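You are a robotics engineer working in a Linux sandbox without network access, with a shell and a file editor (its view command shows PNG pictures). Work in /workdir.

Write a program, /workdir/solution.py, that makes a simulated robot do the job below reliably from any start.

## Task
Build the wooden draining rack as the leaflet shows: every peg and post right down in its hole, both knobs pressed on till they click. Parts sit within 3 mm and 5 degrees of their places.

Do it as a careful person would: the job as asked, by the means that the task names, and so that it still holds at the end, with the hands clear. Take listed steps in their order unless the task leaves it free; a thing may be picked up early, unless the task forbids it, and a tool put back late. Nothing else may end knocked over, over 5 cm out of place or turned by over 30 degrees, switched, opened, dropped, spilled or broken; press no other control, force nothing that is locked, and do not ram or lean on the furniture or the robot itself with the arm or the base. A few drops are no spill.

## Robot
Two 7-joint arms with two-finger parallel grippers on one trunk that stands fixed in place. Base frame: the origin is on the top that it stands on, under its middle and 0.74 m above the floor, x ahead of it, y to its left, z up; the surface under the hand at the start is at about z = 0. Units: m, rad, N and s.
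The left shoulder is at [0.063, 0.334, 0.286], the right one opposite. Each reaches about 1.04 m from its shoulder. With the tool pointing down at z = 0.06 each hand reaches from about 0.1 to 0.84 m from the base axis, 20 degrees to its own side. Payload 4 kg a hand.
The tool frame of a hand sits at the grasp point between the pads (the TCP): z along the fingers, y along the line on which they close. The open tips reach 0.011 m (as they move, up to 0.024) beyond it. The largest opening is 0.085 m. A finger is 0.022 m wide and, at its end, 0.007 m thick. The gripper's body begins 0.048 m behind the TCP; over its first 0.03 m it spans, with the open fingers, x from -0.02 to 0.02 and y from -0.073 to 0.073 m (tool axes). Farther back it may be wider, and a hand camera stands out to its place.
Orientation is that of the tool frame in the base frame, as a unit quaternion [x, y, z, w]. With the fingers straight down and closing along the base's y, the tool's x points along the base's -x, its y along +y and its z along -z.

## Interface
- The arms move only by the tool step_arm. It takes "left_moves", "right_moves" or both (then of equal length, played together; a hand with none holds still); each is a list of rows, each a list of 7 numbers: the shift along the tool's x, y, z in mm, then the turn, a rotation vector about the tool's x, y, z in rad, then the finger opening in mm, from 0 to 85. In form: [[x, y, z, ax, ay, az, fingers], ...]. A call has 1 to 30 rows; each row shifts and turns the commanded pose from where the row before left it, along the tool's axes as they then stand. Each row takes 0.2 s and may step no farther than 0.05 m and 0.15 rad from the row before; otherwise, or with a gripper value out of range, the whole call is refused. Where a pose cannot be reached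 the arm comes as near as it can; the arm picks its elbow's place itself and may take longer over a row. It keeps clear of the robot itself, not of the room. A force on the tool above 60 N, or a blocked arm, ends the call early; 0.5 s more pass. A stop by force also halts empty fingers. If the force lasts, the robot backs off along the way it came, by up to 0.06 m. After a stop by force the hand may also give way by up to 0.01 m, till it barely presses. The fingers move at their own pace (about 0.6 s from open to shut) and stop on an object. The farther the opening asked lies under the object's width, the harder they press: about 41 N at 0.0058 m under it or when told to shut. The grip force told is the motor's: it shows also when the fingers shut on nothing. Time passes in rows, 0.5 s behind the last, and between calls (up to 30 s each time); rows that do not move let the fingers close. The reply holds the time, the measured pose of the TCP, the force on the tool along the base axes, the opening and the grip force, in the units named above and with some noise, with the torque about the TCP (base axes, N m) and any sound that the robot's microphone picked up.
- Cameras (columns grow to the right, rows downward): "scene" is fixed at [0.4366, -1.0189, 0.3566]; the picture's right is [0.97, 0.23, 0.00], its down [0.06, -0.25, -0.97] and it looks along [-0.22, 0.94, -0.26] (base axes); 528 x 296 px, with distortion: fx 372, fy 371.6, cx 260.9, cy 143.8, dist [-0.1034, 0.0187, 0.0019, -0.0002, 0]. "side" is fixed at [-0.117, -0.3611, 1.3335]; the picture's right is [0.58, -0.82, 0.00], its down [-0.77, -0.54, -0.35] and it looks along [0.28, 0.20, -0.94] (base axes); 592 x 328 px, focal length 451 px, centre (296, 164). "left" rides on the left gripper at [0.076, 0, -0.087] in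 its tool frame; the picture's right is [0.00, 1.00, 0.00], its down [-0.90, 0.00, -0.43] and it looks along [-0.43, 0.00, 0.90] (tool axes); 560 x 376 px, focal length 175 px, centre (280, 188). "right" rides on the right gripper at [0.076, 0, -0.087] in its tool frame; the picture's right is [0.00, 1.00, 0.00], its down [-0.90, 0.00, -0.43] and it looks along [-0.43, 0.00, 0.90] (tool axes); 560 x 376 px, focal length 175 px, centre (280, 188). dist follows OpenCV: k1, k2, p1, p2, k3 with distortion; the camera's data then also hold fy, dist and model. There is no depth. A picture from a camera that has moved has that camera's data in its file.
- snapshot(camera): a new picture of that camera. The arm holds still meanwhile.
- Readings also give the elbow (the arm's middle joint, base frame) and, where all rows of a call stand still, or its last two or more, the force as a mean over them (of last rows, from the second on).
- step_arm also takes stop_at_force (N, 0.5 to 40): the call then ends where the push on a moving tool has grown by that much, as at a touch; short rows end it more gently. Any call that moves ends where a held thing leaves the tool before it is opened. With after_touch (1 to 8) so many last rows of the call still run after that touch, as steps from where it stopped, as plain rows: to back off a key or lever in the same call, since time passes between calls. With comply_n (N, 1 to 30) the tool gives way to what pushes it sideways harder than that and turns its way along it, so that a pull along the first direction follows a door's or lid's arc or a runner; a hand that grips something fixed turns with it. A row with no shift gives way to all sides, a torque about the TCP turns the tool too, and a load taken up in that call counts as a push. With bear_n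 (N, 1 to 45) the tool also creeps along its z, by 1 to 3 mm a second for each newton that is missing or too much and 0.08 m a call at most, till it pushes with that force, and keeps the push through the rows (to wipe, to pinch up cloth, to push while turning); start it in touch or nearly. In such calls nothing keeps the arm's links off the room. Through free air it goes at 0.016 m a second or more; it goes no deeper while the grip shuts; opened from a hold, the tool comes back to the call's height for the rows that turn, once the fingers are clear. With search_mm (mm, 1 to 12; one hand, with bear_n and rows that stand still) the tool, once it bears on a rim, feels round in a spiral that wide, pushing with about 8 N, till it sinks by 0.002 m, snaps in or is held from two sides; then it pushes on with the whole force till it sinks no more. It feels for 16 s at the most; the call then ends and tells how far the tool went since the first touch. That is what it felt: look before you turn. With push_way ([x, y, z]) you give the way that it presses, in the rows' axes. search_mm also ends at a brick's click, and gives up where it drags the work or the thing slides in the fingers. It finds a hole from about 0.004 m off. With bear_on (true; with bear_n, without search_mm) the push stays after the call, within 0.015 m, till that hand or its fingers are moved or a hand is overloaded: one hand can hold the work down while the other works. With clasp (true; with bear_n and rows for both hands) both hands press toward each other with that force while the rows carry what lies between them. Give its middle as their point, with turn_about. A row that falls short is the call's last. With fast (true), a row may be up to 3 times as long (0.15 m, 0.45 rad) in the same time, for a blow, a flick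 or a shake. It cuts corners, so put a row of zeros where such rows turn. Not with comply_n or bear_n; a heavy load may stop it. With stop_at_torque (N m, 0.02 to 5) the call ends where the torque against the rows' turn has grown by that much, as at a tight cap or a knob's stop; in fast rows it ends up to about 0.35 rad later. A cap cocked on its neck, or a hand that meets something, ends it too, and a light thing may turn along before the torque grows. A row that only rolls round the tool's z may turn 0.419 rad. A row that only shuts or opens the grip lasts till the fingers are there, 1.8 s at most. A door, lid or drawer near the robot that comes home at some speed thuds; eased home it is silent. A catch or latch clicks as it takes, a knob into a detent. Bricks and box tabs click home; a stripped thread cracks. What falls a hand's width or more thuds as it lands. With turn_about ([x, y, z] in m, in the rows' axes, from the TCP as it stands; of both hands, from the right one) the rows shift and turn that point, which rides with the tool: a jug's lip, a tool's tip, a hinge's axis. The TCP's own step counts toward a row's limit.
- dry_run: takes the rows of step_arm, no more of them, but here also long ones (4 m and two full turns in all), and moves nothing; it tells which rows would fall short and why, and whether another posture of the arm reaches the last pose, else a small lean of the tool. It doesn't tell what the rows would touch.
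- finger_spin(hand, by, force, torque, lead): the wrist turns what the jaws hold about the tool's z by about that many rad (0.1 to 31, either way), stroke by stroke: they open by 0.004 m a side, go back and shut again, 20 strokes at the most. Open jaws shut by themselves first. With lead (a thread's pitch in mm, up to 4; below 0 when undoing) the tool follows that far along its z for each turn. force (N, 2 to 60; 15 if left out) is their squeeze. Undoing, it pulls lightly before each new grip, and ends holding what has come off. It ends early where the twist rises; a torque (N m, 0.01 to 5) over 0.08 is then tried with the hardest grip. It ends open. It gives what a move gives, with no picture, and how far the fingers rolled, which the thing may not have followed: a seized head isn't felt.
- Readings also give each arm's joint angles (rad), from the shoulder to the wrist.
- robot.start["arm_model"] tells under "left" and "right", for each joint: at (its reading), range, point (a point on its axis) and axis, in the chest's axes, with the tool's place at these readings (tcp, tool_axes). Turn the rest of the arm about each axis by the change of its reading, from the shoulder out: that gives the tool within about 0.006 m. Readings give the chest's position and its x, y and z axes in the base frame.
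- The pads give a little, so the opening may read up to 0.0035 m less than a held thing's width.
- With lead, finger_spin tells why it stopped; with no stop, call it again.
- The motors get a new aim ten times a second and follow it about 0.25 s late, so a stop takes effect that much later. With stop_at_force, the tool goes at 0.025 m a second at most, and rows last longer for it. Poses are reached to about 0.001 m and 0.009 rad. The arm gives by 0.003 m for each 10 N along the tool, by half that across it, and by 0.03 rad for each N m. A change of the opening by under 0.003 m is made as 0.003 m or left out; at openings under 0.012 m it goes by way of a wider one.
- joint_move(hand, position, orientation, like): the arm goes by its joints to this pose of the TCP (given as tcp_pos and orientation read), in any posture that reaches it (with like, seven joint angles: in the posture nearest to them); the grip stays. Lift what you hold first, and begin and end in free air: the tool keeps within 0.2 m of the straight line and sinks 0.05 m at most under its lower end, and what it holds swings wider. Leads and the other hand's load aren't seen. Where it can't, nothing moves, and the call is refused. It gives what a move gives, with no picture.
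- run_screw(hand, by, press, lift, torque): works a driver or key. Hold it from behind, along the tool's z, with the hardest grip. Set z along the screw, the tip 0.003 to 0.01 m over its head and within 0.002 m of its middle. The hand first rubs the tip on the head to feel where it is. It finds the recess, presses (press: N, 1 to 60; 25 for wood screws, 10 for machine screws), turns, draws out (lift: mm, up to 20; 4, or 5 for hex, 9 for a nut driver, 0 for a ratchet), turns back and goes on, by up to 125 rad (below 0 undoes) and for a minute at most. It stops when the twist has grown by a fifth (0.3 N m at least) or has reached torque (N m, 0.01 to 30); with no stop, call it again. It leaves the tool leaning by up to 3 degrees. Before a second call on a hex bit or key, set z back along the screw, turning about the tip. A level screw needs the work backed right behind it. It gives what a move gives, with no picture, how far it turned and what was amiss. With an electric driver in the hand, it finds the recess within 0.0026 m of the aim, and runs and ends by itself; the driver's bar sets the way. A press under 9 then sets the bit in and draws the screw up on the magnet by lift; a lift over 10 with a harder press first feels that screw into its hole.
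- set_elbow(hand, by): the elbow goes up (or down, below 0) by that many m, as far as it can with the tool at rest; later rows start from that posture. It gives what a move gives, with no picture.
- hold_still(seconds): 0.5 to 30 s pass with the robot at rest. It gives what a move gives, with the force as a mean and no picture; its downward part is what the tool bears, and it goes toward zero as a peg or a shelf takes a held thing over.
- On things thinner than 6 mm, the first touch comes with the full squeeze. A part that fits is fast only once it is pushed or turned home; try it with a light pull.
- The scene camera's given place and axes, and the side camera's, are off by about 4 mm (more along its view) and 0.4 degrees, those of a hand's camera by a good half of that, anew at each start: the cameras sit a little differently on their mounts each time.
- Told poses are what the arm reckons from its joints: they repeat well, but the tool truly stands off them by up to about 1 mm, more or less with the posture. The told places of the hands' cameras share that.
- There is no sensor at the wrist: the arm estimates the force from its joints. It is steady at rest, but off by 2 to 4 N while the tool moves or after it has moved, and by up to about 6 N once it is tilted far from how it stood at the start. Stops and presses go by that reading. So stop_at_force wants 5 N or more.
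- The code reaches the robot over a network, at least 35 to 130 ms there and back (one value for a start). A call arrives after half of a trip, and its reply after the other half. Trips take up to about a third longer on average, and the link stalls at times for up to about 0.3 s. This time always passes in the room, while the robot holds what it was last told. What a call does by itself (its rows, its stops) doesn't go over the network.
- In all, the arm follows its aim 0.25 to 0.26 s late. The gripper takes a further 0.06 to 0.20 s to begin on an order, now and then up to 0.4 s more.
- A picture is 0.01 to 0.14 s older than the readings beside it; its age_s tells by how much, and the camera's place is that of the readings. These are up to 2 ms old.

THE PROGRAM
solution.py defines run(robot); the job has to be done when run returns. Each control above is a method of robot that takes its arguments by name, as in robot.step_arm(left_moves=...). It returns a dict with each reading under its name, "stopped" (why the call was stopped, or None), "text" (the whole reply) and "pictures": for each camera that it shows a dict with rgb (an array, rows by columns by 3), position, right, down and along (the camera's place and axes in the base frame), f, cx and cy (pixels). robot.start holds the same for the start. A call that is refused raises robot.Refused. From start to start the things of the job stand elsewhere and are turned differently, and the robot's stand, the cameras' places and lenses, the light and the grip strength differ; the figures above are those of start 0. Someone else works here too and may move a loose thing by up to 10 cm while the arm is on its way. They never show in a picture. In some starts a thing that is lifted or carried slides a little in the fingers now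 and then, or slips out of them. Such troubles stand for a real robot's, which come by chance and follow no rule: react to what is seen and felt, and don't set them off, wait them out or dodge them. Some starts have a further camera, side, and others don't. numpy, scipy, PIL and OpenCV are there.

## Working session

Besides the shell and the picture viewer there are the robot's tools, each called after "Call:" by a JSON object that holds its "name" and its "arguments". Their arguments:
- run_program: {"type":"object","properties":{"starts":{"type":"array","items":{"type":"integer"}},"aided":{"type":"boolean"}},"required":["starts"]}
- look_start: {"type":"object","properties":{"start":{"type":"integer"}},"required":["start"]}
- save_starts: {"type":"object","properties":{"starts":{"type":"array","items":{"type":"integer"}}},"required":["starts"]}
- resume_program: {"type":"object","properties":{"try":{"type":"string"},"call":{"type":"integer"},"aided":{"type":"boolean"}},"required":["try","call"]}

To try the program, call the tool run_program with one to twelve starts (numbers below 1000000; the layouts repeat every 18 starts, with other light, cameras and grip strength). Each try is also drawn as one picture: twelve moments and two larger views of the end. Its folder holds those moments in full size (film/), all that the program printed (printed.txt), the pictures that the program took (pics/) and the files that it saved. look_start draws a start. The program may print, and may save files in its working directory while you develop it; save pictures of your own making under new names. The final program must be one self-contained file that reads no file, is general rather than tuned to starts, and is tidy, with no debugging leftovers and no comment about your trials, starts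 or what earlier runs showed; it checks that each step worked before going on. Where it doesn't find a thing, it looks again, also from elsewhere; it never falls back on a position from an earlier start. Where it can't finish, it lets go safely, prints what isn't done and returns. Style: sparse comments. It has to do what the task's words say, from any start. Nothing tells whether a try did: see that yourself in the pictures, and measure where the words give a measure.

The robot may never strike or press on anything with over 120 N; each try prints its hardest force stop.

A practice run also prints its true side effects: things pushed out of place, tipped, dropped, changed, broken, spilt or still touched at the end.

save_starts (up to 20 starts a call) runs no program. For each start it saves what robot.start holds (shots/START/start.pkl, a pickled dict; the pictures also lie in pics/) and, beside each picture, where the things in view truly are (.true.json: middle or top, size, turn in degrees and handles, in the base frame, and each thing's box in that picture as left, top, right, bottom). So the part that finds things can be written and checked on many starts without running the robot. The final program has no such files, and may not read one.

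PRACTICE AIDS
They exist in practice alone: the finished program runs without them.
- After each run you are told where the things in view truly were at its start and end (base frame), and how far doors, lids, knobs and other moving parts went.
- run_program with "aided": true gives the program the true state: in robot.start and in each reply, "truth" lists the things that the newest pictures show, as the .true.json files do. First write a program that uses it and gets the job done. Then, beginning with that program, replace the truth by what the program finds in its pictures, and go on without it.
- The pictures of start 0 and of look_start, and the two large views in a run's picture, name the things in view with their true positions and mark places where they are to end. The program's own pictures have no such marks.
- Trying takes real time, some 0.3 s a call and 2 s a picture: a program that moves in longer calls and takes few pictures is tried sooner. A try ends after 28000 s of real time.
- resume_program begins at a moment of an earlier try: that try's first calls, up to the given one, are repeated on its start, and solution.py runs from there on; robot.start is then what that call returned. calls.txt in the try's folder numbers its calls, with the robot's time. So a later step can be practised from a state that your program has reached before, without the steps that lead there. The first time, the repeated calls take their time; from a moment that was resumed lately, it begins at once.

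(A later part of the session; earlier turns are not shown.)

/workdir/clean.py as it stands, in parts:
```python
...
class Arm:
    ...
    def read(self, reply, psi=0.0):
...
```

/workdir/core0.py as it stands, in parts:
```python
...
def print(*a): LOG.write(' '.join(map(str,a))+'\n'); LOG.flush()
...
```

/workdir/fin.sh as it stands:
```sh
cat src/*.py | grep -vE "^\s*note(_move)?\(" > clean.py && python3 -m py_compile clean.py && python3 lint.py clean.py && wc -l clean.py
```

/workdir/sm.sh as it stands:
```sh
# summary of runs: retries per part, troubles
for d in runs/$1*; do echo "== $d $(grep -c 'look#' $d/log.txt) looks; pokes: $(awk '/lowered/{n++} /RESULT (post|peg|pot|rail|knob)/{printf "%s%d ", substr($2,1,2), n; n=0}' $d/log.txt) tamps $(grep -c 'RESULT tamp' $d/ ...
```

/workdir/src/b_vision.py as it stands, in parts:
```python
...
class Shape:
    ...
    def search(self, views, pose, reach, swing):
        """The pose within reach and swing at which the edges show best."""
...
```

Call:
{"name": "run_program", "arguments": {"starts": [2031,2032,2033,2034,2035,2036,2037,2038,2039,2040,2043,2044]}}

```text
start 2031: the program ran to its end; ended at 876 s after 544 calls; force stops 0; side effects: none; picture: runs/043_start2031/film.png
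truly, at the start (base frame, m): rack base middle [0.224, -0.028, 0.015], turned -63.0 degrees; plate peg middle [0.151, 0.241, 0.056], turned -108.0 degrees; plate peg middle [0.165, 0.283, 0.056], turned -108.0 degrees; plate peg middle [0.194, 0.227, 0.056], turned -108.0 degrees; plate peg middle [0.208, 0.269, 0.056], turned -108.0 degrees; plate peg middle [0.236, 0.213, 0.056], turned -108.0 degrees; plate peg middle [0.25, 0.256, 0.056], turned -108.0 degrees; plate peg middle [0.279, 0.199, 0.056], turned -108.0 degrees; plate peg middle [0.293, 0.242, 0.056], turned -108.0 degrees; rail post middle [0.322, 0.185, 0.089], turned -108.0 degrees; rail post middle [0.336, 0.228, 0.089], turned -108.0 degrees; cloth rail middle [0.399, -0.046, 0.007], turned -92.0 degrees; cutlery pot middle [0.383, -0.27, 0.048], turned 122.0 degrees; rail knob middle [0.282, -0.317, 0.013], turned -78.0 degrees; rail knob middle [0.111, -0.23, 0.013], turned 162.0 degrees; rack leaflet middle [0.551, 0.041, 0.133], turned -95.0 degrees
truly, at the end (base frame, m): rack base middle [0.224, -0.028, 0.015], turned -63.0 degrees; plate peg middle [0.167, -0.018, 0.058], turned -153.0 degrees; plate peg middle [0.185, -0.053, 0.058], turned -153.0 degrees; plate peg middle [0.131, 0.054, 0.058], turned -175.0 degrees; plate peg middle [0.149, 0.018, 0.058], turned -160.0 degrees; plate peg middle [0.219, 0.009, 0.058], turned 144.0 degrees; plate peg middle [0.237, -0.027, 0.058], turned 130.0 degrees; plate peg middle [0.183, 0.08, 0.058], turned 172.0 degrees; plate peg middle [0.201, 0.044, 0.058], turned 130.0 degrees; rail post middle [0.213, 0.11, 0.091], turned -90.0 degrees; rail post middle [0.328, -0.119, 0.091], turned 142.0 degrees; cloth rail middle [0.271, -0.005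, 0.152], turned -63.0 degrees; cutlery pot middle [0.243, -0.114, 0.058], turned -124.0 degrees; rail knob middle [0.328, -0.119, 0.172], turned 72.0 degrees; rail knob middle [0.213, 0.11, 0.172], turned 80.0 degrees; base seal middle [0.238, -0.53, 0.023], turned -90.0 degrees
truly, parts that move: white pizza box lid flap turns from 90 (shut) to 0 (open) degrees: 0 at the start, 0 to 0 on the way, 0 at the end
Looking again: the knob is not where it was

start 2032: the program ran to its end; ended at 784 s after 503 calls; force stops 0; side effects: none; picture: runs/043_start2032/film.png
truly, at the start (base frame, m): rack base middle [0.281, 0.034, 0.015], turned -88.0 degrees; plate peg middle [0.183, 0.237, 0.056], turned -72.0 degrees; plate peg middle [0.169, 0.28, 0.056], turned -72.0 degrees; plate peg middle [0.226, 0.251, 0.056], turned -72.0 degrees; plate peg middle [0.211, 0.294, 0.056], turned -72.0 degrees; plate peg middle [0.268, 0.266, 0.056], turned -72.0 degrees; plate peg middle [0.254, 0.308, 0.056], turned -72.0 degrees; plate peg middle [0.311, 0.28, 0.056], turned -72.0 degrees; plate peg middle [0.297, 0.322, 0.056], turned -72.0 degrees; rail post middle [0.354, 0.294, 0.089], turned -72.0 degrees; rail post middle [0.339, 0.337, 0.089], turned -72.0 degrees; cloth rail middle [0.419, 0.02, 0.007], turned 97.0 degrees; cutlery pot middle [0.322, -0.233, 0.048], turned -157.0 degrees; rail knob middle [0.137, -0.053, 0.013], turned 86.0 degrees; rail knob middle [0.214, -0.347, 0.013], turned 116.0 degrees; rack leaflet middle [0.604, 0.045, 0.133], turned -96.0 degrees
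truly, at the end (base frame, m): rack base middle [0.281, 0.034, 0.015], turned -88.0 degrees; plate peg middle [0.233, 0.067, 0.058], turned -113.0 degrees; plate peg middle [0.235, 0.027, 0.058], turned -170.0 degrees; plate peg middle [0.23, 0.147, 0.058], turned 164.0 degrees; plate peg middle [0.232, 0.107, 0.058], turned 168.0 degrees; plate peg middle [0.291, 0.069, 0.058], turned 126.0 degrees; plate peg middle [0.293, 0.029, 0.058], turned 116.0 degrees; plate peg middle [0.288, 0.149, 0.058], turned 158.0 degrees; plate peg middle [0.29, 0.109, 0.058], turned 92.0 degrees; rail post middle [0.327, 0.164, 0.091], turned -37.0 degrees; rail post middle [0.338, -0.092, 0.091], turned -130.0 degrees; cloth rail middle [0.333, 0.036, 0.152], turned 92.0 degrees; cutlery pot middle [0.263, -0.052, 0.058], turned -142.0 degrees; rail knob middle [0.338, -0.092, 0.172], turned 68.0 degrees; rail knob middle [0.327, 0.164, 0.172], turned 164.0 degrees; plinth ring middle [0.273, -0.765, 0.007], turned -90.0 degrees
truly, parts that move: white pizza box lid flap turns from 90 (shut) to 0 (open) degrees: 0 at the start, 0 to 0 on the way, 0 at the end

start 2033: the program ran to its end; ended at 634 s after 455 calls; force stops 0; side effects: none; picture: runs/043_start2033/film.png
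truly, at the start (base frame, m): rack base middle [0.238, 0.025, 0.015], turned 122.0 degrees; plate peg middle [0.18, 0.233, 0.056], turned -90.0 degrees; plate peg middle [0.181, 0.278, 0.056], turned -90.0 degrees; plate peg middle [0.225, 0.232, 0.056], turned -90.0 degrees; plate peg middle [0.226, 0.277, 0.056], turned -90.0 degrees; plate peg middle [0.27, 0.232, 0.056], turned -90.0 degrees; plate peg middle [0.271, 0.277, 0.056], turned -90.0 degrees; plate peg middle [0.315, 0.232, 0.056], turned -90.0 degrees; plate peg middle [0.316, 0.277, 0.056], turned -90.0 degrees; rail post middle [0.36, 0.231, 0.089], turned -90.0 degrees; rail post middle [0.361, 0.276, 0.089], turned -90.0 degrees; cloth rail middle [0.422, 0.029, 0.007], turned 86.0 degrees; cutlery pot middle [0.448, -0.301, 0.048], turned 78.0 degrees; rail knob middle [0.355, -0.21, 0.013], turned -92.0 degrees; rail knob middle [0.265, -0.181, 0.013], turned -175.0 degrees; rack leaflet middle [0.605, 0.02, 0.133], turned -88.0 degrees
truly, at the end (base frame, m): rack base middle [0.238, 0.025, 0.015], turned 122.0 degrees; plate peg middle [0.295, 0.019, 0.058], turned 23.0 degrees; plate peg middle [0.274, 0.053, 0.058], turned -22.0 degrees; plate peg middle [0.337, -0.049, 0.058], turned -68.0 degrees; plate peg middle [0.316, -0.015, 0.058], turned 17.0 degrees; plate peg middle [0.246, -0.011, 0.058], turned -24.0 degrees; plate peg middle [0.225, 0.023, 0.058], turned -58.0 degrees; plate peg middle [0.288, -0.08, 0.058], turned -16.0 degrees; plate peg middle [0.267, -0.045, 0.058], turned -52.0 degrees; rail post middle [0.26, -0.111, 0.091], turned -52.0 degrees; rail post middle [0.126, 0.107, 0.091], turned -154.0 degrees; cloth rail middle [0.192, -0.002, 0.152], turned 122.0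 degrees; cutlery pot middle [0.21, 0.107, 0.058], turned 30.0 degrees; rail knob middle [0.126, 0.107, 0.172], turned -24.0 degrees; rail knob middle [0.26, -0.111, 0.172], turned -154.0 degrees; plinth ring middle [0.273, -0.765, 0.007], turned -90.0 degrees
truly, parts that move: white pizza box lid flap turns from 90 (shut) to 0 (open) degrees: 0 at the start, 0 to 0 on the way, 0 at the end

start 2034: the program ran to its end; ended at 696 s after 459 calls; force stops 0; side effects: none; picture: runs/043_start2034/film.png
truly, at the start (base frame, m): rack base middle [0.276, -0.2, 0.015], turned -68.0 degrees; plate peg middle [0.143, 0.075, 0.056], turned -106.0 degrees; plate peg middle [0.155, 0.118, 0.056], turned -106.0 degrees; plate peg middle [0.186, 0.062, 0.056], turned -106.0 degrees; plate peg middle [0.198, 0.106, 0.056], turned -106.0 degrees; plate peg middle [0.23, 0.05, 0.056], turned -106.0 degrees; plate peg middle [0.242, 0.094, 0.056], turned -106.0 degrees; plate peg middle [0.273, 0.038, 0.056], turned -106.0 degrees; plate peg middle [0.285, 0.082, 0.056], turned -106.0 degrees; rail post middle [0.316, 0.026, 0.089], turned -106.0 degrees; rail post middle [0.328, 0.07, 0.089], turned -106.0 degrees; cloth rail middle [0.446, -0.182, 0.007], turned 85.0 degrees; cutlery pot middle [0.342, -0.429, 0.048], turned -92.0 degrees; rail knob middle [0.132, -0.431, 0.013], turned -11.0 degrees; rail knob middle [0.13, -0.506, 0.013], turned -84.0 degrees; swivel spout middle [0.362, -0.59, 0.057], turned -180.0 degrees
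truly, at the end (base frame, m): rack base middle [0.276, -0.2, 0.015], turned -68.0 degrees; plate peg middle [0.22, -0.185, 0.058], turned -59.0 degrees; plate peg middle [0.235, -0.222, 0.058], turned -80.0 degrees; plate peg middle [0.19, -0.111, 0.058], turned 159.0 degrees; plate peg middle [0.205, -0.148, 0.058], turned -137.0 degrees; plate peg middle [0.274, -0.163, 0.058], turned 138.0 degrees; plate peg middle [0.289, -0.2, 0.058], turned 115.0 degrees; plate peg middle [0.244, -0.089, 0.058], turned 123.0 degrees; plate peg middle [0.259, -0.126, 0.058], turned 124.0 degrees; rail post middle [0.276, -0.062, 0.091], turned -108.0 degrees; rail post middle [0.372, -0.299, 0.091], turned -87.0 degrees; cloth rail middle [0.325, -0.181, 0.152], turned 112.0 degrees; cutlery pot middle [0.291, -0.286, 0.058], turned -159.0 degrees; rail knob middle [0.372, -0.299, 0.172], turned 178.0 degrees; rail knob middle [0.276, -0.062, 0.172], turned -101.0 degrees; swivel spout middle [0.362, -0.59, 0.057], turned -180.0 degrees
truly, parts that move: white pizza box lid flap turns from 90 (shut) to 0 (open) degrees: 0 at the start, 0 to 0 on the way, 0 at the end; white pizza box right lid wing turns from 90 (shut) to 0 (open) degrees: 0 at the start, 0 to 0 on the way, 0 at the end

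start 2035: the program ran to its end; ended at 885 s after 567 calls; force stops 0; side effects: none; picture: runs/043_start2035/film.png
truly, at the start (base frame, m): rack base middle [0.323, -0.09, 0.015], turned -90.0 degrees; plate peg middle [0.233, 0.148, 0.056], turned -69.0 degrees; plate peg middle [0.217, 0.19, 0.056], turned -69.0 degrees; plate peg middle [0.275, 0.164, 0.056], turned -69.0 degrees; plate peg middle [0.259, 0.206, 0.056], turned -69.0 degrees; plate peg middle [0.317, 0.18, 0.056], turned -69.0 degrees; plate peg middle [0.301, 0.222, 0.056], turned -69.0 degrees; plate peg middle [0.359, 0.196, 0.056], turned -69.0 degrees; plate peg middle [0.343, 0.238, 0.056], turned -69.0 degrees; rail post middle [0.402, 0.212, 0.089], turned -69.0 degrees; rail post middle [0.385, 0.254, 0.089], turned -69.0 degrees; cloth rail middle [0.127, -0.064, 0.007], turned -99.0 degrees; cutlery pot middle [0.407, -0.29, 0.048], turned -175.0 degrees; rail knob middle [0.215, -0.272, 0.013], turned 31.0 degrees; rail knob middle [0.207, -0.394, 0.013], turned 158.0 degrees; rack leaflet middle [0.599, -0.065, 0.133], turned -89.0 degrees
truly, at the end (base frame, m): rack base middle [0.323, -0.09, 0.015], turned -90.0 degrees; plate peg middle [0.277, -0.055, 0.058], turned -117.0 degrees; plate peg middle [0.277, -0.095, 0.058], turned -136.0 degrees; plate peg middle [0.277, 0.025, 0.058], turned 178.0 degrees; plate peg middle [0.277, -0.015, 0.058], turned 157.0 degrees; plate peg middle [0.335, -0.055, 0.058], turned 128.0 degrees; plate peg middle [0.335, -0.095, 0.058], turned 92.0 degrees; plate peg middle [0.335, 0.025, 0.058], turned 157.0 degrees; plate peg middle [0.335, -0.015, 0.058], turned 103.0 degrees; rail post middle [0.375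, 0.038, 0.091], turned 51.0 degrees; rail post middle [0.375, -0.218, 0.091], turned 106.0 degrees; cloth rail middle [0.375, -0.09, 0.152], turned 90.0 degrees; cutlery pot middle [0.303, -0.174, 0.058], turned 17.0 degrees; rail knob middle [0.375, 0.038, 0.172], turned -39.0 degrees; rail knob middle [0.375, -0.218, 0.172], turned 82.0 degrees; base seal middle [0.288, -0.58, 0.023], turned -90.0 degrees
truly, parts that move: white pizza box right lid wing turns from 90 (shut) to 0 (open) degrees: 0 at the start, 0 to 0 on the way, 0 at the end
Looking again: the rail is not where it was

start 2036: the program ran to its end; ended at 940 s after 604 calls; force stops 0; side effects: none; picture: runs/043_start2036/film.png
truly, at the start (base frame, m): rack base middle [0.3, 0.028, 0.015], turned -97.0 degrees; plate peg middle [0.171, 0.271, 0.056], turned -101.0 degrees; plate peg middle [0.179, 0.315, 0.056], turned -101.0 degrees; plate peg middle [0.215, 0.263, 0.056], turned -101.0 degrees; plate peg middle [0.224, 0.307, 0.056], turned -101.0 degrees; plate peg middle [0.259, 0.254, 0.056], turned -101.0 degrees; plate peg middle [0.268, 0.298, 0.056], turned -101.0 degrees; plate peg middle [0.303, 0.245, 0.056], turned -101.0 degrees; plate peg middle [0.312, 0.289, 0.056], turned -101.0 degrees; rail post middle [0.347, 0.237, 0.089], turned -101.0 degrees; rail post middle [0.356, 0.281, 0.089], turned -101.0 degrees; cloth rail middle [0.425, -0.033, 0.007], turned -91.0 degrees; cutlery pot middle [0.391, -0.286, 0.048], turned 116.0 degrees; rail knob middle [0.177, -0.15, 0.013], turned -140.0 degrees; rail knob middle [0.277, -0.219, 0.013], turned 14.0 degrees; rack leaflet middle [0.624, 0.031, 0.133], turned -90.0 degrees
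truly, at the end (base frame, m): rack base middle [0.301, 0.028, 0.015], turned -97.0 degrees; plate peg middle [0.259, 0.068, 0.058], turned -145.0 degrees; plate peg middle [0.254, 0.029, 0.058], turned 155.0 degrees; plate peg middle [0.268, 0.148, 0.058], turned 150.0 degrees; plate peg middle [0.264, 0.108, 0.058], turned 145.0 degrees; plate peg middle [0.316, 0.062, 0.058], turned 119.0 degrees; plate peg middle [0.312, 0.022, 0.058], turned 91.0 degrees; plate peg middle [0.325, 0.141, 0.058], turned 134.0 degrees; plate peg middle [0.321, 0.101, 0.058], turned 83.0 degrees; rail post middle [0.367, 0.15, 0.091], turned -10.0 degrees; rail post middle [0.337, -0.105, 0.091], turned -148.0 degrees; cloth rail middle [0.353, 0.023, 0.152], turned -97.0 degrees; cutlery pot middle [0.271, -0.053, 0.058], turned -171.0 degrees; rail knob middle [0.337, -0.105, 0.172], turned -123.0 degrees; rail knob middle [0.367, 0.15, 0.172], turned -17.0 degrees; plinth ring middle [0.273, -0.765, 0.007], turned -90.0 degrees
truly, parts that move: white pizza box lid flap turns from 90 (shut) to 0 (open) degrees: 0 at the start, 0 to 0 on the way, 0 at the end
Looking again: the peg slipped out of the fingers

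start 2037: the program ran to its end; ended at 723 s after 478 calls; force stops 0; side effects: none; picture: runs/043_start2037/film.png
truly, at the start (base frame, m): rack base middle [0.302, -0.069, 0.015], turned -89.0 degrees; plate peg middle [0.181, 0.231, 0.056], turned -92.0 degrees; plate peg middle [0.183, 0.276, 0.056], turned -92.0 degrees; plate peg middle [0.226, 0.229, 0.056], turned -92.0 degrees; plate peg middle [0.228, 0.274, 0.056], turned -92.0 degrees; plate peg middle [0.271, 0.228, 0.056], turned -92.0 degrees; plate peg middle [0.273, 0.273, 0.056], turned -92.0 degrees; plate peg middle [0.316, 0.226, 0.056], turned -92.0 degrees; plate peg middle [0.318, 0.271, 0.056], turned -92.0 degrees; rail post middle [0.361, 0.225, 0.089], turned -92.0 degrees; rail post middle [0.363, 0.27, 0.089], turned -92.0 degrees; cloth rail middle [0.431, -0.219, 0.007], turned -82.0 degrees; cutlery pot middle [0.351, -0.318, 0.048], turned 175.0 degrees; rail knob middle [0.271, -0.316, 0.013], turned 96.0 degrees; rail knob middle [0.258, -0.358, 0.013], turned 0.0 degrees; rack leaflet middle [0.587, -0.04, 0.133], turned -90.0 degrees
truly, at the end (base frame, m): rack base middle [0.302, -0.069, 0.015], turned -89.0 degrees; plate peg middle [0.255, -0.036, 0.058], turned -155.0 degrees; plate peg middle [0.255, -0.076, 0.058], turned -167.0 degrees; plate peg middle [0.253, 0.044, 0.058], turned -180.0 degrees; plate peg middle [0.254, 0.004, 0.058], turned 170.0 degrees; plate peg middle [0.313, -0.034, 0.058], turned 130.0 degrees; plate peg middle [0.314, -0.074, 0.058], turned 99.0 degrees; plate peg middle [0.311, 0.046, 0.058], turned 115.0 degrees; plate peg middle [0.312, 0.006, 0.058], turned 103.0 degrees; rail post middle [0.35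, 0.06, 0.091], turned -30.0 degrees; rail post middle [0.357, -0.196, 0.091], turned -141.0 degrees; cloth rail middle [0.355, -0.068, 0.152], turned -88.0 degrees; cutlery pot middle [0.284, -0.155, 0.058], turned -75.0 degrees; rail knob middle [0.357, -0.196, 0.172], turned 96.0 degrees; rail knob middle [0.35, 0.06, 0.172], turned -107.0 degrees; base seal middle [0.238, -0.53, 0.023], turned -90.0 degrees
truly, parts that move: white pizza box lid flap turns from 90 (shut) to 0 (open) degrees: 0 at the start, 0 to 0 on the way, 0 at the end

start 2038: the program ran to its end; ended at 641 s after 455 calls; force stops 0; side effects: none; picture: runs/043_start2038/film.png
truly, at the start (base frame, m): rack base middle [0.238, -0.025, 0.015], turned -78.0 degrees; plate peg middle [0.143, 0.183, 0.056], turned -78.0 degrees; plate peg middle [0.133, 0.227, 0.056], turned -78.0 degrees; plate peg middle [0.187, 0.192, 0.056], turned -78.0 degrees; plate peg middle [0.177, 0.236, 0.056], turned -78.0 degrees; plate peg middle [0.231, 0.202, 0.056], turned -78.0 degrees; plate peg middle [0.221, 0.246, 0.056], turned -78.0 degrees; plate peg middle [0.275, 0.211, 0.056], turned -78.0 degrees; plate peg middle [0.265, 0.255, 0.056], turned -78.0 degrees; rail post middle [0.319, 0.221, 0.089], turned -78.0 degrees; rail post middle [0.309, 0.265, 0.089], turned -78.0 degrees; cloth rail middle [0.428, -0.094, 0.007], turned 84.0 degrees; cutlery pot middle [0.326, -0.272, 0.048], turned 132.0 degrees; rail knob middle [0.156, -0.224, 0.013], turned -62.0 degrees; rail knob middle [0.254, -0.308, 0.013], turned 55.0 degrees; rack leaflet middle [0.587, -0.04, 0.133], turned -90.0 degrees
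truly, at the end (base frame, m): rack base middle [0.238, -0.025, 0.015], turned -78.0 degrees; plate peg middle [0.185, 0.0, 0.058], turned -109.0 degrees; plate peg middle [0.194, -0.039, 0.058], turned -50.0 degrees; plate peg middle [0.169, 0.078, 0.058], turned 172.0 degrees; plate peg middle [0.177, 0.039, 0.058], turned -165.0 degrees; plate peg middle [0.242, 0.012, 0.058], turned 150.0 degrees; plate peg middle [0.251, -0.027, 0.058], turned 122.0 degrees; plate peg middle [0.225, 0.09, 0.058], turned 131.0 degrees; plate peg middle [0.234, 0.051, 0.058], turned 130.0 degrees; rail post middle [0.262, 0.111, 0.091], turned -88.0 degrees; rail post middle [0.316, -0.139, 0.091], turned 114.0 degrees; cloth rail middle [0.289, -0.014, 0.152], turned 102.0 degrees; cutlery pot middle [0.237, -0.112, 0.058], turned -168.0 degrees; rail knob middle [0.316, -0.139, 0.172], turned -124.0 degrees; rail knob middle [0.262, 0.111, 0.172], turned -54.0 degrees; base seal middle [0.238, -0.53, 0.023], turned -90.0 degrees
truly, parts that move: white pizza box lid flap turns from 90 (shut) to 0 (open) degrees: 0 at the start, 0 to 0 on the way, 0 at the end

start 2039: the program ran to its end; ended at 1049 s after 666 calls; force stops 0; side effects: none; picture: runs/043_start2039/film.png
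truly, at the start (base frame, m): rack base middle [0.203, -0.006, 0.015], turned -90.0 degrees; plate peg middle [0.129, 0.218, 0.056], turned -96.0 degrees; plate peg middle [0.134, 0.263, 0.056], turned -96.0 degrees; plate peg middle [0.174, 0.213, 0.056], turned -96.0 degrees; plate peg middle [0.179, 0.258, 0.056], turned -96.0 degrees; plate peg middle [0.219, 0.208, 0.056], turned -96.0 degrees; plate peg middle [0.224, 0.253, 0.056], turned -96.0 degrees; plate peg middle [0.264, 0.204, 0.056], turned -96.0 degrees; plate peg middle [0.268, 0.249, 0.056], turned -96.0 degrees; rail post middle [0.308, 0.199, 0.089], turned -96.0 degrees; rail post middle [0.313, 0.244, 0.089], turned -96.0 degrees; cloth rail middle [0.368, -0.065, 0.007], turned 84.0 degrees; cutlery pot middle [0.019, -0.094, 0.048], turned 105.0 degrees; rail knob middle [0.237, -0.241, 0.013], turned 124.0 degrees; rail knob middle [0.017, -0.241, 0.013], turned -47.0 degrees; rack leaflet middle [0.537, 0.01, 0.133], turned -90.0 degrees
truly, at the end (base frame, m): rack base middle [0.203, -0.006, 0.015], turned -90.0 degrees; plate peg middle [0.157, 0.029, 0.058], turned -132.0 degrees; plate peg middle [0.157, -0.011, 0.058], turned 170.0 degrees; plate peg middle [0.157, 0.109, 0.058], turned -122.0 degrees; plate peg middle [0.157, 0.069, 0.058], turned 167.0 degrees; plate peg middle [0.215, 0.029, 0.058], turned 124.0 degrees; plate peg middle [0.215, -0.011, 0.058], turned 114.0 degrees; plate peg middle [0.215, 0.109, 0.058], turned 82.0 degrees; plate peg middle [0.215, 0.069, 0.058], turned 94.0 degrees; rail post middle [0.255, 0.122, 0.091], turned -92.0 degrees; rail post middle [0.255, -0.134, 0.091], turned 123.0 degrees; cloth rail middle [0.256, -0.007, 0.152], turned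 90.0 degrees; cutlery pot middle [0.183, -0.091, 0.058], turned -62.0 degrees; rail knob middle [0.255, 0.122, 0.172], turned 70.0 degrees; rail knob middle [0.255, -0.134, 0.172], turned 30.0 degrees; white pizza box lid flap middle [0.208, 0.715, 0.002], turned to 0.0 degrees (shut 90.0, open 0.0)
truly, parts that move: white pizza box lid flap turns from 90 (shut) to 0 (open) degrees: 0 at the start, 0 to 0 on the way, 0 at the end
Looking again: the left arm fell short
Looking again: the knob is not where it was

start 2040: the program ran to its end; ended at 1114 s after 692 calls; force stops 0; side effects: none; picture: runs/043_start2040/film.png
truly, at the start (base frame, m): rack base middle [0.244, -0.076, 0.015], turned -156.0 degrees; plate peg middle [0.265, 0.197, 0.056], turned -117.0 degrees; plate peg middle [0.286, 0.237, 0.056], turned -117.0 degrees; plate peg middle [0.305, 0.176, 0.056], turned -117.0 degrees; plate peg middle [0.326, 0.216, 0.056], turned -117.0 degrees; plate peg middle [0.345, 0.156, 0.056], turned -117.0 degrees; plate peg middle [0.366, 0.196, 0.056], turned -117.0 degrees; plate peg middle [0.385, 0.135, 0.056], turned -117.0 degrees; plate peg middle [0.406, 0.175, 0.056], turned -117.0 degrees; rail post middle [0.425, 0.115, 0.089], turned -117.0 degrees; rail post middle [0.446, 0.155, 0.089], turned -117.0 degrees; cloth rail middle [0.489, -0.081, 0.007], turned 92.0 degrees; cutlery pot middle [0.339, -0.273, 0.048], turned -109.0 degrees; rail knob middle [0.261, -0.361, 0.013], turned -137.0 degrees; rail knob middle [0.197, -0.401, 0.013], turned -143.0 degrees; rack leaflet middle [0.627, -0.119, 0.133], turned -89.0 degrees
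truly, at the end (base frame, m): rack base middle [0.244, -0.076, 0.015], turned -156.0 degrees; plate peg middle [0.256, -0.02, 0.058], turned 4.0 degrees; plate peg middle [0.22, -0.036, 0.058], turned 76.0 degrees; plate peg middle [0.329, 0.014, 0.058], turned 26.0 degrees; plate peg middle [0.293, -0.003, 0.058], turned 68.0 degrees; plate peg middle [0.281, -0.073, 0.058], turned 62.0 degrees; plate peg middle [0.244, -0.089, 0.058], turned 19.0 degrees; plate peg middle [0.353, -0.039, 0.058], turned 66.0 degrees; plate peg middle [0.317, -0.056, 0.058], turned 23.0 degrees; rail post middle [0.382, -0.071, 0.091], turned -122.0 degrees; rail post middle [0.149, -0.176, 0.091], turned 138.0 degrees; cloth rail middle [0.265, -0.124, 0.152], turned 24.0 degrees; cutlery pot middle [0.158, -0.094, 0.058], turned 74.0 degrees; rail knob middle [0.149, -0.176, 0.172], turned 35.0 degrees; rail knob middle [0.382, -0.071, 0.172], turned 94.0 degrees; base seal middle [0.288, -0.58, 0.023], turned -90.0 degrees
truly, parts that move: white pizza box right lid wing turns from 90 (shut) to 0 (open) degrees: 0 at the start, 0 to 0 on the way, 0 at the end; white pizza box lid flap turns from 90 (shut) to 0 (open) degrees: 0 at the start, 0 to 0 on the way, 0 at the end
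Looking again: the knob is not where it was
Looking again: the pot slipped out of the fingers

start 2043: the program ran to its end; ended at 732 s after 474 calls; force stops 0; side effects: none; picture: runs/043_start2043/film.png
truly, at the start (base frame, m): rack base middle [0.202, -0.075, 0.015], turned -88.0 degrees; plate peg middle [0.279, 0.228, 0.056], turned -123.0 degrees; plate peg middle [0.303, 0.266, 0.056], turned -123.0 degrees; plate peg middle [0.317, 0.204, 0.056], turned -123.0 degrees; plate peg middle [0.341, 0.242, 0.056], turned -123.0 degrees; plate peg middle [0.355, 0.179, 0.056], turned -123.0 degrees; plate peg middle [0.379, 0.217, 0.056], turned -123.0 degrees; plate peg middle [0.392, 0.155, 0.056], turned -123.0 degrees; plate peg middle [0.417, 0.193, 0.056], turned -123.0 degrees; rail post middle [0.43, 0.131, 0.089], turned -123.0 degrees; rail post middle [0.455, 0.168, 0.089], turned -123.0 degrees; cloth rail middle [0.416, -0.105, 0.007], turned -128.0 degrees; cutlery pot middle [0.341, -0.341, 0.048], turned -5.0 degrees; rail knob middle [0.201, -0.288, 0.013], turned -114.0 degrees; rail knob middle [0.334, -0.261, 0.013], turned -98.0 degrees; peg holder middle [0.367, 0.198, 0.012], turned -123.0 degrees
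truly, at the end (base frame, m): rack base middle [0.202, -0.075, 0.015], turned -88.0 degrees; plate peg middle [0.154, -0.042, 0.058], turned -142.0 degrees; plate peg middle [0.156, -0.082, 0.058], turned 130.0 degrees; plate peg middle [0.151, 0.038, 0.058], turned 105.0 degrees; plate peg middle [0.153, -0.002, 0.058], turned 151.0 degrees; plate peg middle [0.212, -0.04, 0.058], turned 134.0 degrees; plate peg middle [0.214, -0.08, 0.058], turned 85.0 degrees; plate peg middle [0.21, 0.04, 0.058], turned 145.0 degrees; plate peg middle [0.211, 0.0, 0.058], turned 78.0 degrees; rail post middle [0.249, 0.055, 0.091], turned -135.0 degrees; rail post middle [0.259, -0.201, 0.091], turned -171.0 degrees; cloth rail middle [0.254, -0.073, 0.152], turned -87.0 degrees; cutlery pot middle [0.185, -0.161, 0.058], turned 71.0 degrees; rail knob middle [0.249, 0.054, 0.172], turned -20.0 degrees; rail knob middle [0.259, -0.201, 0.172], turned 172.0 degrees; base seal middle [0.288, -0.58, 0.023], turned -90.0 degrees
truly, parts that move: white pizza box right lid wing turns from 90 (shut) to 0 (open) degrees: 0 at the start, 0 to 0 on the way, 0 at the end; white pizza box lid flap turns from 90 (shut) to 0 (open) degrees: 0 at the start, 0 to 0 on the way, 0 at the end

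start 2044: the program ran to its end; ended at 774 s after 530 calls; force stops 0; side effects: none; picture: runs/043_start2044/film.png
truly, at the start (base frame, m): rack base middle [0.25, -0.014, 0.015], turned -21.0 degrees; plate peg middle [0.15, 0.169, 0.056], turned -79.0 degrees; plate peg middle [0.141, 0.213, 0.056], turned -79.0 degrees; plate peg middle [0.194, 0.177, 0.056], turned -79.0 degrees; plate peg middle [0.185, 0.222, 0.056], turned -79.0 degrees; plate peg middle [0.238, 0.186, 0.056], turned -79.0 degrees; plate peg middle [0.229, 0.23, 0.056], turned -79.0 degrees; plate peg middle [0.282, 0.195, 0.056], turned -79.0 degrees; plate peg middle [0.273, 0.239, 0.056], turned -79.0 degrees; rail post middle [0.326, 0.204, 0.089], turned -79.0 degrees; rail post middle [0.317, 0.248, 0.089], turned -79.0 degrees; cloth rail middle [0.467, -0.024, 0.007], turned -84.0 degrees; cutlery pot middle [0.364, -0.271, 0.048], turned -166.0 degrees; rail knob middle [0.229, -0.196, 0.013], turned 61.0 degrees; rail knob middle [0.188, -0.321, 0.013], turned -30.0 degrees; peg holder middle [0.234, 0.208, 0.012], turned -79.0 degrees
truly, at the end (base frame, m): rack base middle [0.25, -0.014, 0.015], turned -21.0 degrees; plate peg middle [0.2, -0.044, 0.058], turned -110.0 degrees; plate peg middle [0.237, -0.058, 0.058], turned -70.0 degrees; plate peg middle [0.126, -0.015, 0.058], turned -126.0 degrees; plate peg middle [0.163, -0.029, 0.058], turned -113.0 degrees; plate peg middle [0.222, 0.01, 0.058], turned -155.0 degrees; plate peg middle [0.259, -0.005, 0.058], turned -176.0 degrees; plate peg middle [0.147, 0.039, 0.058], turned -133.0 degrees; plate peg middle [0.184, 0.025, 0.058], turned 164.0 degrees; rail post middle [0.149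, 0.081, 0.091], turned -81.0 degrees; rail post middle [0.388, -0.012, 0.091], turned 123.0 degrees; cloth rail middle [0.268, 0.034, 0.152], turned 159.0 degrees; cutlery pot middle [0.321, -0.064, 0.058], turned 51.0 degrees; rail knob middle [0.149, 0.081, 0.172], turned 119.0 degrees; rail knob middle [0.388, -0.012, 0.172], turned -160.0 degrees; plinth ring middle [0.273, -0.765, 0.007], turned -90.0 degrees
truly, parts that move: white pizza box lid flap turns from 90 (shut) to 0 (open) degrees: 0 at the start, 0 to 0 on the way, 0 at the end
Looking again: the knob is not where it was
```

```bash
cd /workdir && sh sm.sh 043; grep -h "askew\|   rail \|RESULT rail" runs/043*/log.txt | paste - - - | cut -c1-160; grep -h "sight base" runs/043*/log.txt | awk '{print $NF}' | sort -n | head -8 | tr '\n' ' '; grep -h "sight holder" runs/043*/log.txt | awk '{print $NF}' | sort -n | head -8 | tr '\n' ' '; grep -h "shows" runs/043*/log.txt | python3 -c "
import sys,re,numpy as np,collections
D=collections.defaultdict(list)
for l in sys.stdin:
    m=re.search(r'shows (\w+) \[(.*)\]',l); D[m.group(1)].append(np.mean([float(x) for x in m.group(2).split()]))
for k in D: print(k,np.sort(D[k])[:5])"
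```

```text
== runs/043_start2031 117 looks; pokes: po1 po1 ra1 kn1 kn1 pe1 pe1 pe1 pe1 pe1 pe1 pe1 pe1 po1  tamps 0 swings 0 maxcost 50.730 the knob is not where it was;
== runs/043_start2032 102 looks; pokes: po1 po1 ra1 kn1 kn1 pe2 pe1 pe1 pe1 pe1 pe1 pe1 pe1 po1  tamps 1 swings 0 maxcost 51.163 
== runs/043_start2033 100 looks; pokes: po1 po1 ra1 kn1 kn1 pe1 pe1 pe1 pe1 pe1 pe1 pe1 pe1 po1  tamps 1 swings 0 maxcost 44.070 
== runs/043_start2034 98 looks; pokes: po1 po1 ra1 kn1 kn1 pe1 pe1 pe1 pe1 pe1 pe1 pe1 pe1 po1  tamps 0 swings 0 maxcost 48.822 
== runs/043_start2035 117 looks; pokes: po1 po1 ra1 kn1 kn1 pe1 pe1 pe1 pe1 pe1 pe1 pe1 pe1 po1  tamps 0 swings 1 maxcost 49.247 the rail is not where it was;
== runs/043_start2036 129 looks; pokes: po1 po1 ra1 kn1 kn1 pe1 pe1 pe1 pe1 pe1 pe1 pe1 pe1 po1  tamps 0 swings 0 maxcost 44.187 the peg slipped out of the fingers;
== runs/043_start2037 98 looks; pokes: po1 po1 ra1 kn1 kn1 pe1 pe1 pe1 pe1 pe1 pe1 pe1 pe1 po1  tamps 0 swings 0 maxcost 48.369 
== runs/043_start2038 98 looks; pokes: po1 po1 ra1 kn1 kn1 pe1 pe1 pe1 pe1 pe1 pe1 pe1 pe1 po1  tamps 0 swings 0 maxcost 48.920 
== runs/043_start2039 129 looks; pokes: po1 po1 ra1 kn1 kn1 pe1 pe1 pe1 pe1 pe1 pe1 pe1 pe1 po1  tamps 0 swings 0 maxcost 64.260 the left arm fell short;the knob is not where it was;
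== runs/043_start2040 148 looks; pokes: po1 po1 ra1 kn1 kn1 pe1 pe1 pe1 pe1 pe1 pe1 pe1 pe1 po1  tamps 0 swings 0 maxcost 49.023 the knob is not where it was;the pot slipped out of the fingers;
== runs/043_start2043 98 looks; pokes: po1 po1 ra1 kn1 kn1 pe1 pe1 pe1 pe1 pe1 pe1 pe1 pe1 po1  tamps 0 swings 1 maxcost 49.922 
== runs/043_start2044 117 looks; pokes: po1 po1 ra1 kn1 kn1 pe1 pe1 pe1 pe1 pe1 pe1 pe1 pe1 po1  tamps 0 swings 0 maxcost 49.982 the knob is not where it was;
   rail [-0.412 0.252 1.378] 0.729	RESULT rail [1.239 -1.093 -0.654]	   askew [1.158 0.612] 0.568
   rail [0.516 0.754 -1.280] 0.808	RESULT rail [2.571 0.843 -0.119]	   askew [1.358 1.720] 0.482
   rail [0.554 -0.321 2.855] 0.780	RESULT rail [-0.145 -1.873 -0.386]	   askew [0.545 1.284] 0.675
   rail [0.601 0.200 3.871] 0.593	RESULT rail [1.710 1.410 -0.795]	   askew [0.902 1.206] 0.457
   rail [0.4 0.5 -7.6] 0.746	RESULT rail [0.566 -1.372 0.436]	   askew [0.481 0.583] 0.443
   rail [-0.3 -1.2 4.7] 0.695	RESULT rail [1.391 -0.895 -0.849]	   askew [0.567 0.871] 0.593
   rail [-0.249 -0.296 -2.441] 0.692	RESULT rail [1.977 0.696 0.273]	   askew [1.146 1.332] 0.563
   rail [0.4 0.3 5.6] 0.580	RESULT rail [1.265 1.495 -0.004]	   askew [1.970 1.118] 0.338
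   rail [0.299 -0.586 -2.153] 0.847	RESULT rail [1.842 -1.676 -0.953]	   askew [0.650 0.110] 0.675
   rail [-1.196 -0.432 2.948] 0.746	RESULT rail [1.262 -1.788 -0.206]	   askew [0.743 0.239] 0.835
   rail [-0.511 0.809 -2.538] 0.695	RESULT rail [0.786 -2.069 -0.224]	   askew [0.654 0.042] 0.605
   rail [0.317 0.882 3.306] 0.542	RESULT rail [2.551 -1.020 -1.477]	   askew [-0.032 -0.331] 0.684
0.328 0.364 0.401 0.481 0.556 0.596 0.626 0.626 0.776 0.782 0.793 0.814 0.828 0.848 0.850 0.855 post [-0.00633333 -0.00466667 -0.00333333 -0.001       0.001     ]
rail [-0.019  0.002  0.002  0.016  0.019]
knob [0.111      0.11433333 0.11533333 0.11966667 0.13466667]
peg [0.00766667 0.013      0.01433333 0.01966667 0.02      ]
pot [0.31566667 0.31733333 0.45466667 0.513      0.52233333]
```

```bash
cd /workdir && cat src/d_afallen.py
```

```text
# ---------------------------------------------------------------- finding what has fallen

def local_mean(image, weight, sigma):
    return cv2.GaussianBlur(image * (weight + 1e-4), (0, 0), sigma) / cv2.GaussianBlur(weight + 1e-4, (0, 0), sigma)


def unlike_table(view, free):
    """Where the picture is more olive than the table about it, whose grain and shadows are not: the rods' wood is."""
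    bare = ndimage.binary_erosion(view.table * free > 0.5)
    olive = np.zeros_like(free)
    for _ in range(2):
        yellow, red = (x - local_mean(x, np.float32(bare & (olive < 0.03)), 12) for x in (view.yellow, view.red))
        olive = yellow + 0.54 * abs(yellow) - 1.76 * red
    noise = max(np.percentile(abs(olive[bare]), 60), 0.012) if bare.any() else 1.0
    odd = step(olive / noise, 2.1, 4.5) * step(view.red, -0.16, -0.11)
    return cv2.morphologyEx(odd, cv2.MORPH_OPEN, np.ones((3, 3)))


class Clues:
    """What a view says for or against a fallen part, pixel by pixel: for its faces, and for its dark openings."""

    def __init__(self, view, kind, base, holder, known):
        self.view, free = view, view.without(known).free
        dark = np.zeros_like(free)
        if kind is BAR:
            solid = (view.wood - 0.5) * ~view.silhouette(base.solids(), 2)
            dark = step(local_mean(view.light, view.wood, 8) - view.light, 0.2, 0.7) - 0.4
        elif kind in (KNOB, POT):
            mirroring = step(-view.red, 0.08, 0.22) * step(view.yellow, -0.26, -0.18) * step(-view.light, 0.1, 0.3)
            teal = np.maximum(view.teal, mirroring * (kind is POT))
            solid = np.maximum(teal - 0.5, -0.5 * step(view.light, -1.9, -1.3))
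            dark = step(-view.light, 0.6, 1.1) - 0.5
        else:
            tan = step(view.yellow, -0.25, -0.15) * step(view.yellow - view.red + 0.1 * view.light, -0.13, -0.07)
            stands = view.silhouette(base.solids() + holder.solids())
            inside, outside = (ndimage.binary_erosion(m, iterations=2, border_value=1) for m in (stands, ~stands))
            solid = (tan - 0.5) * inside + (tan * unlike_table(view, outside * free) - 0.35) * outside
        self.layers = np.float32(np.stack([solid, dark], -1) * free[..., None])
        self.layers[0] = 0
        self.sums = self.layers.cumsum(1) - self.layers / 2

    def within(self, points):
        """Each layer's total over the outline of these points."""
        hull = cv2.convexHull(np.float32(self.view.project(points)))[:, 0]
        hull = np.vstack([hull, hull[:1]])
        length = np.r_[0, np.cumsum(norm(hull[1:] - hull[:-1]))]
        u, v = (np.float32(np.interp(np.linspace(0, length[-1], 241), length, c)) for c in hull.T)
        sums = cv2.remap(self.sums, u[None, 1::2], v[None, 1::2], cv2.INTER_LINEAR, borderMode=cv2.BORDER_REPLICATE)
        return (v[2::2] - v[:-2:2]) @ sums[0]

    def pixel(self, point):
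        """The area that a pixel covers at this point."""
        offset = point - self.view.pos
        return max(offset @ self.view.axes[:, 2], 0) ** 3 / norm(offset) / self.view.f ** 2

    def support(self, kind, origin, axes):
        """How much the view speaks for the part lying so."""
        total = sum(self.within(s @ axes.T + origin)[0] for s in kind.solids)
        for mouth in kind.mouths:
            ring = mouth @ axes.T + origin
            if (self.view.pos - ring[0]) @ axes[:, 2] * (mouth[0, 2] - kind.height / 2) > 0:
                total += 2 * self.within(ring)[1]
        return total


def attitudes(kind):
    """The ways in which a part may lie, as yaw, lean and roll, and whether it rests so by itself."""
    pace = min(0.018 / kind.length, 0.5)
    limit = {BAR: 0.6, PEG: np.pi / 2, KNOB: 0}.get(kind, np.pi)
    leans = [(a, False) for a in np.arange(pace, limit, pace)] + [(a, True) for a in kind.rests]
    for (lean, rests), roll in itertools.product(leans, (0, np.pi / 2) if kind is BAR else (0,)):
        count = int(2 * np.pi / pace * (1 if kind is BAR else np.sin(lean))) + 1
        for yaw in np.arange(count) * 2 * np.pi / count:
            yield np.array([yaw, lean, roll]), rests


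def guesses(clues, kind, ground, props, area):
    """Likely poses, from dropping the part onto the ground in every attitude wherever the views show something.

    It can lean only where a prop is near.
    """
    cells, heights = COARSE.xy[area], np.arange(0.002, 0.2, 0.004)
    volume = np.zeros((*COARSE.shape, len(heights)), np.float32)
    points = lift(cells[:, None] + 0 * heights[:, None], heights)
    for c in clues:
        uv = np.float32(c.view.project(points))
        volume[area] += np.concatenate([cv2.remap(c.layers, part, None, cv2.INTER_LINEAR)[..., 0]
                                        for part in np.array_split(uv, 4)]) / len(clues)
    peaks = volume.max(-1)
    hot = peaks >= max(np.sort(peaks, None)[-400], 0.1)
    cells = COARSE.xy[area & (cv2.dilate(np.uint8(hot), COARSE.disc(0.012)) > 0)]
    found = []
    for angles, rests in attitudes(kind) if len(cells) else ():
        axes = attitude(*angles)
        probes, outer = ((p - kind.middle) @ axes.T for p in (kind.probes, kind.corners))
        ij = COARSE.index(cells[:, None] + probes[:, :2])
        sunk = probes[:, 2].min() - outer[:, 2].min()
        z = (ground[ij] - probes[:, 2]).max(1) + sunk
        values = volume[(*ij, np.clip((z[:, None] + probes[:, 2]) / 0.004, 0, len(heights) - 1).astype(int))]
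        score = values.mean(1) + 0.03 * rests
        score[~(rests | (props[ij] > z[:, None] + probes[:, 2]).any(1))] = -1
        for _ in range(2):
            k = score.argmax()
            found.append((score[k], np.r_[cells[k], z[k], angles], rests))
            score[norm(cells - cells[k]) < 0.04] = -1
    best = []
    for score, pose, rests in sorted(found, key=lambda f: -f[0]):
        if score < 0 or len(best) == 20:
            break
        marks = (kind.probes[[0, -1]] - kind.middle) @ attitude(*pose[3:]).T + pose[:3]
        if (sum(norm(p[:3] - pose[:3]) < 0.05 for p, _, _ in best) < 9
                and all(norm(marks - m).max() > 0.012 or (r, p[5]) != (rests, pose[5]) for p, r, m in best)):
            best.append((pose, rests, marks))
    return [b[:2] for b in best]


def backing(clues, kind, pose):
    """How much the views speak for the pose, as a share of the part's size."""
    axes = attitude(*pose[3:])
    areas = [c.pixel(pose[:3]) * c.support(kind, pose[:3] - axes @ kind.middle, axes) for c in clues]
    return sum(areas) / (kind.width * kind.length * max(len(areas), 1))


def closest(clues, point, count):
    return sorted(clues, key=lambda c: norm(c.view.pos - point) - c.view.sees(point))[:count]


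def polish(clues, kind, pose, rests):
    """The pose near this one that the views speak for most, and how much they do."""
    swing, clues = 0.008 / kind.length, closest(clues, pose[:3], 6)
    steps = np.diag([0.003, 0.003, 0.003, swing, swing, 0])[[0, 1, 3] if rests else [0, 1, 2, 3, 4]]

    def doubt(x):
        trial = pose + x @ steps
        sunk = max(-trial[2] - ((kind.corners - kind.middle) @ attitude(*trial[3:])[2]).min() - 0.001, 0)
        return 10 * sunk - backing(clues, kind, trial)
    simplex = np.vstack([np.zeros(len(steps)), np.eye(len(steps))])
    best = minimize(doubt, simplex[0], method='Nelder-Mead',
                    options=dict(initial_simplex=simplex, xatol=0.05, fatol=0.001, maxfev=160))
    return -(1 + 0.08 * rests) * best.fun, pose + best.x @ steps


def orient_knob(views, pose):
    """The pose with the attitude that best explains the knob's outline and the dark spot of its bore."""
    angles = [(yaw, lean, 0) for lean in KNOB.rests for yaw in np.arange(36 if lean % np.pi else 1) * np.pi / 18]
    axes = np.array([attitude(*a) for a in angles])
    corners, bore = ((points - KNOB.middle) @ axes.transpose(0, 2, 1) + pose[:3]
                     for points in (KNOB.corners, lathe((0.0015, 0), (0.0035, 0))))
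    ways = heading(np.arange(48) * np.pi / 24)
    rows, cost = lift(ways, 1.0), np.zeros(len(angles))
    for view in views:
        centre, line = view.project(pose[:3]), pose[:3] - view.pos
        extent = ((view.project(corners) - centre) @ ways.T).max(1)
        radii = np.where(ways @ ways.T > 0.3, extent[:, None] / np.maximum(ways @ ways.T, 0.3), np.inf).min(-1)
        rim = centre + radii.mean(0)[:, None] * ways
        found, rise = view.rises(np.exp(view.red), rim, ways, 0.35 * radii.mean() + 1)
        weight = step(rise / max(np.median(rise), 1e-3), 0.3, 0.6) * view.pick(view.free, found, 0)
        if weight.sum() > 30:
            off = (norm(found - centre) - radii).T
            fit = np.linalg.lstsq(rows * weight[:, None], off * weight[:, None], rcond=None)[0]
            cost += weight @ np.log1p(((off - rows @ fit) / (0.2 + 0.02 * radii.mean())) ** 2)
            body = np.median(view.pick(view.light, centre + 0.65 * (found - centre)))
            dark = step(body - view.pick(view.light, view.project(bore) + fit[:2].T[:, None]), 0.3, 0.9).mean(1)
            cost -= 50 * np.sqrt(np.maximum(axes[:, :, 2] @ line / norm(line), 0)) * (dark - 0.35)
    return np.r_[pose[:3], angles[cost.argmin()]]


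def settle(kind, pose):
    """The pose in its plainest form, at rest if it nearly is."""
    pose, up = pose.copy(), attitude(*pose[3:])[:, 2]
    if kind is not BAR:
        up *= -1 if kind is PEG and up[2] < 0 else 1
        pose[3:5] = np.arctan2(up[1], up[0]), np.arctan2(norm(up[:2]), up[2])
    pose[4] = next((lean for lean in kind.rests if abs(pose[4] - lean) < 0.007 / kind.length), pose[4])
    lowest = pose[2] + ((kind.corners - kind.middle) @ attitude(*pose[3:])[2]).min()
    pose[2] -= lowest * (lowest < 0.005)
    return pose
```

```bash
cd /workdir && sh fin.sh && cp clean.py solution.py && wc -l solution.py && python3 -c "import ast;ast.parse(open('solution.py').read())" && grep -n "open(\|pickle\|truth\|LOG\|dbg" solution.py | head; md5sum solution.py clean.py
```

```text
undefined top self
2059 clean.py
2059 solution.py
4c4e5bf6b9caa68d67e1ec3e79711e75  solution.py
4c4e5bf6b9caa68d67e1ec3e79711e75  clean.py
```

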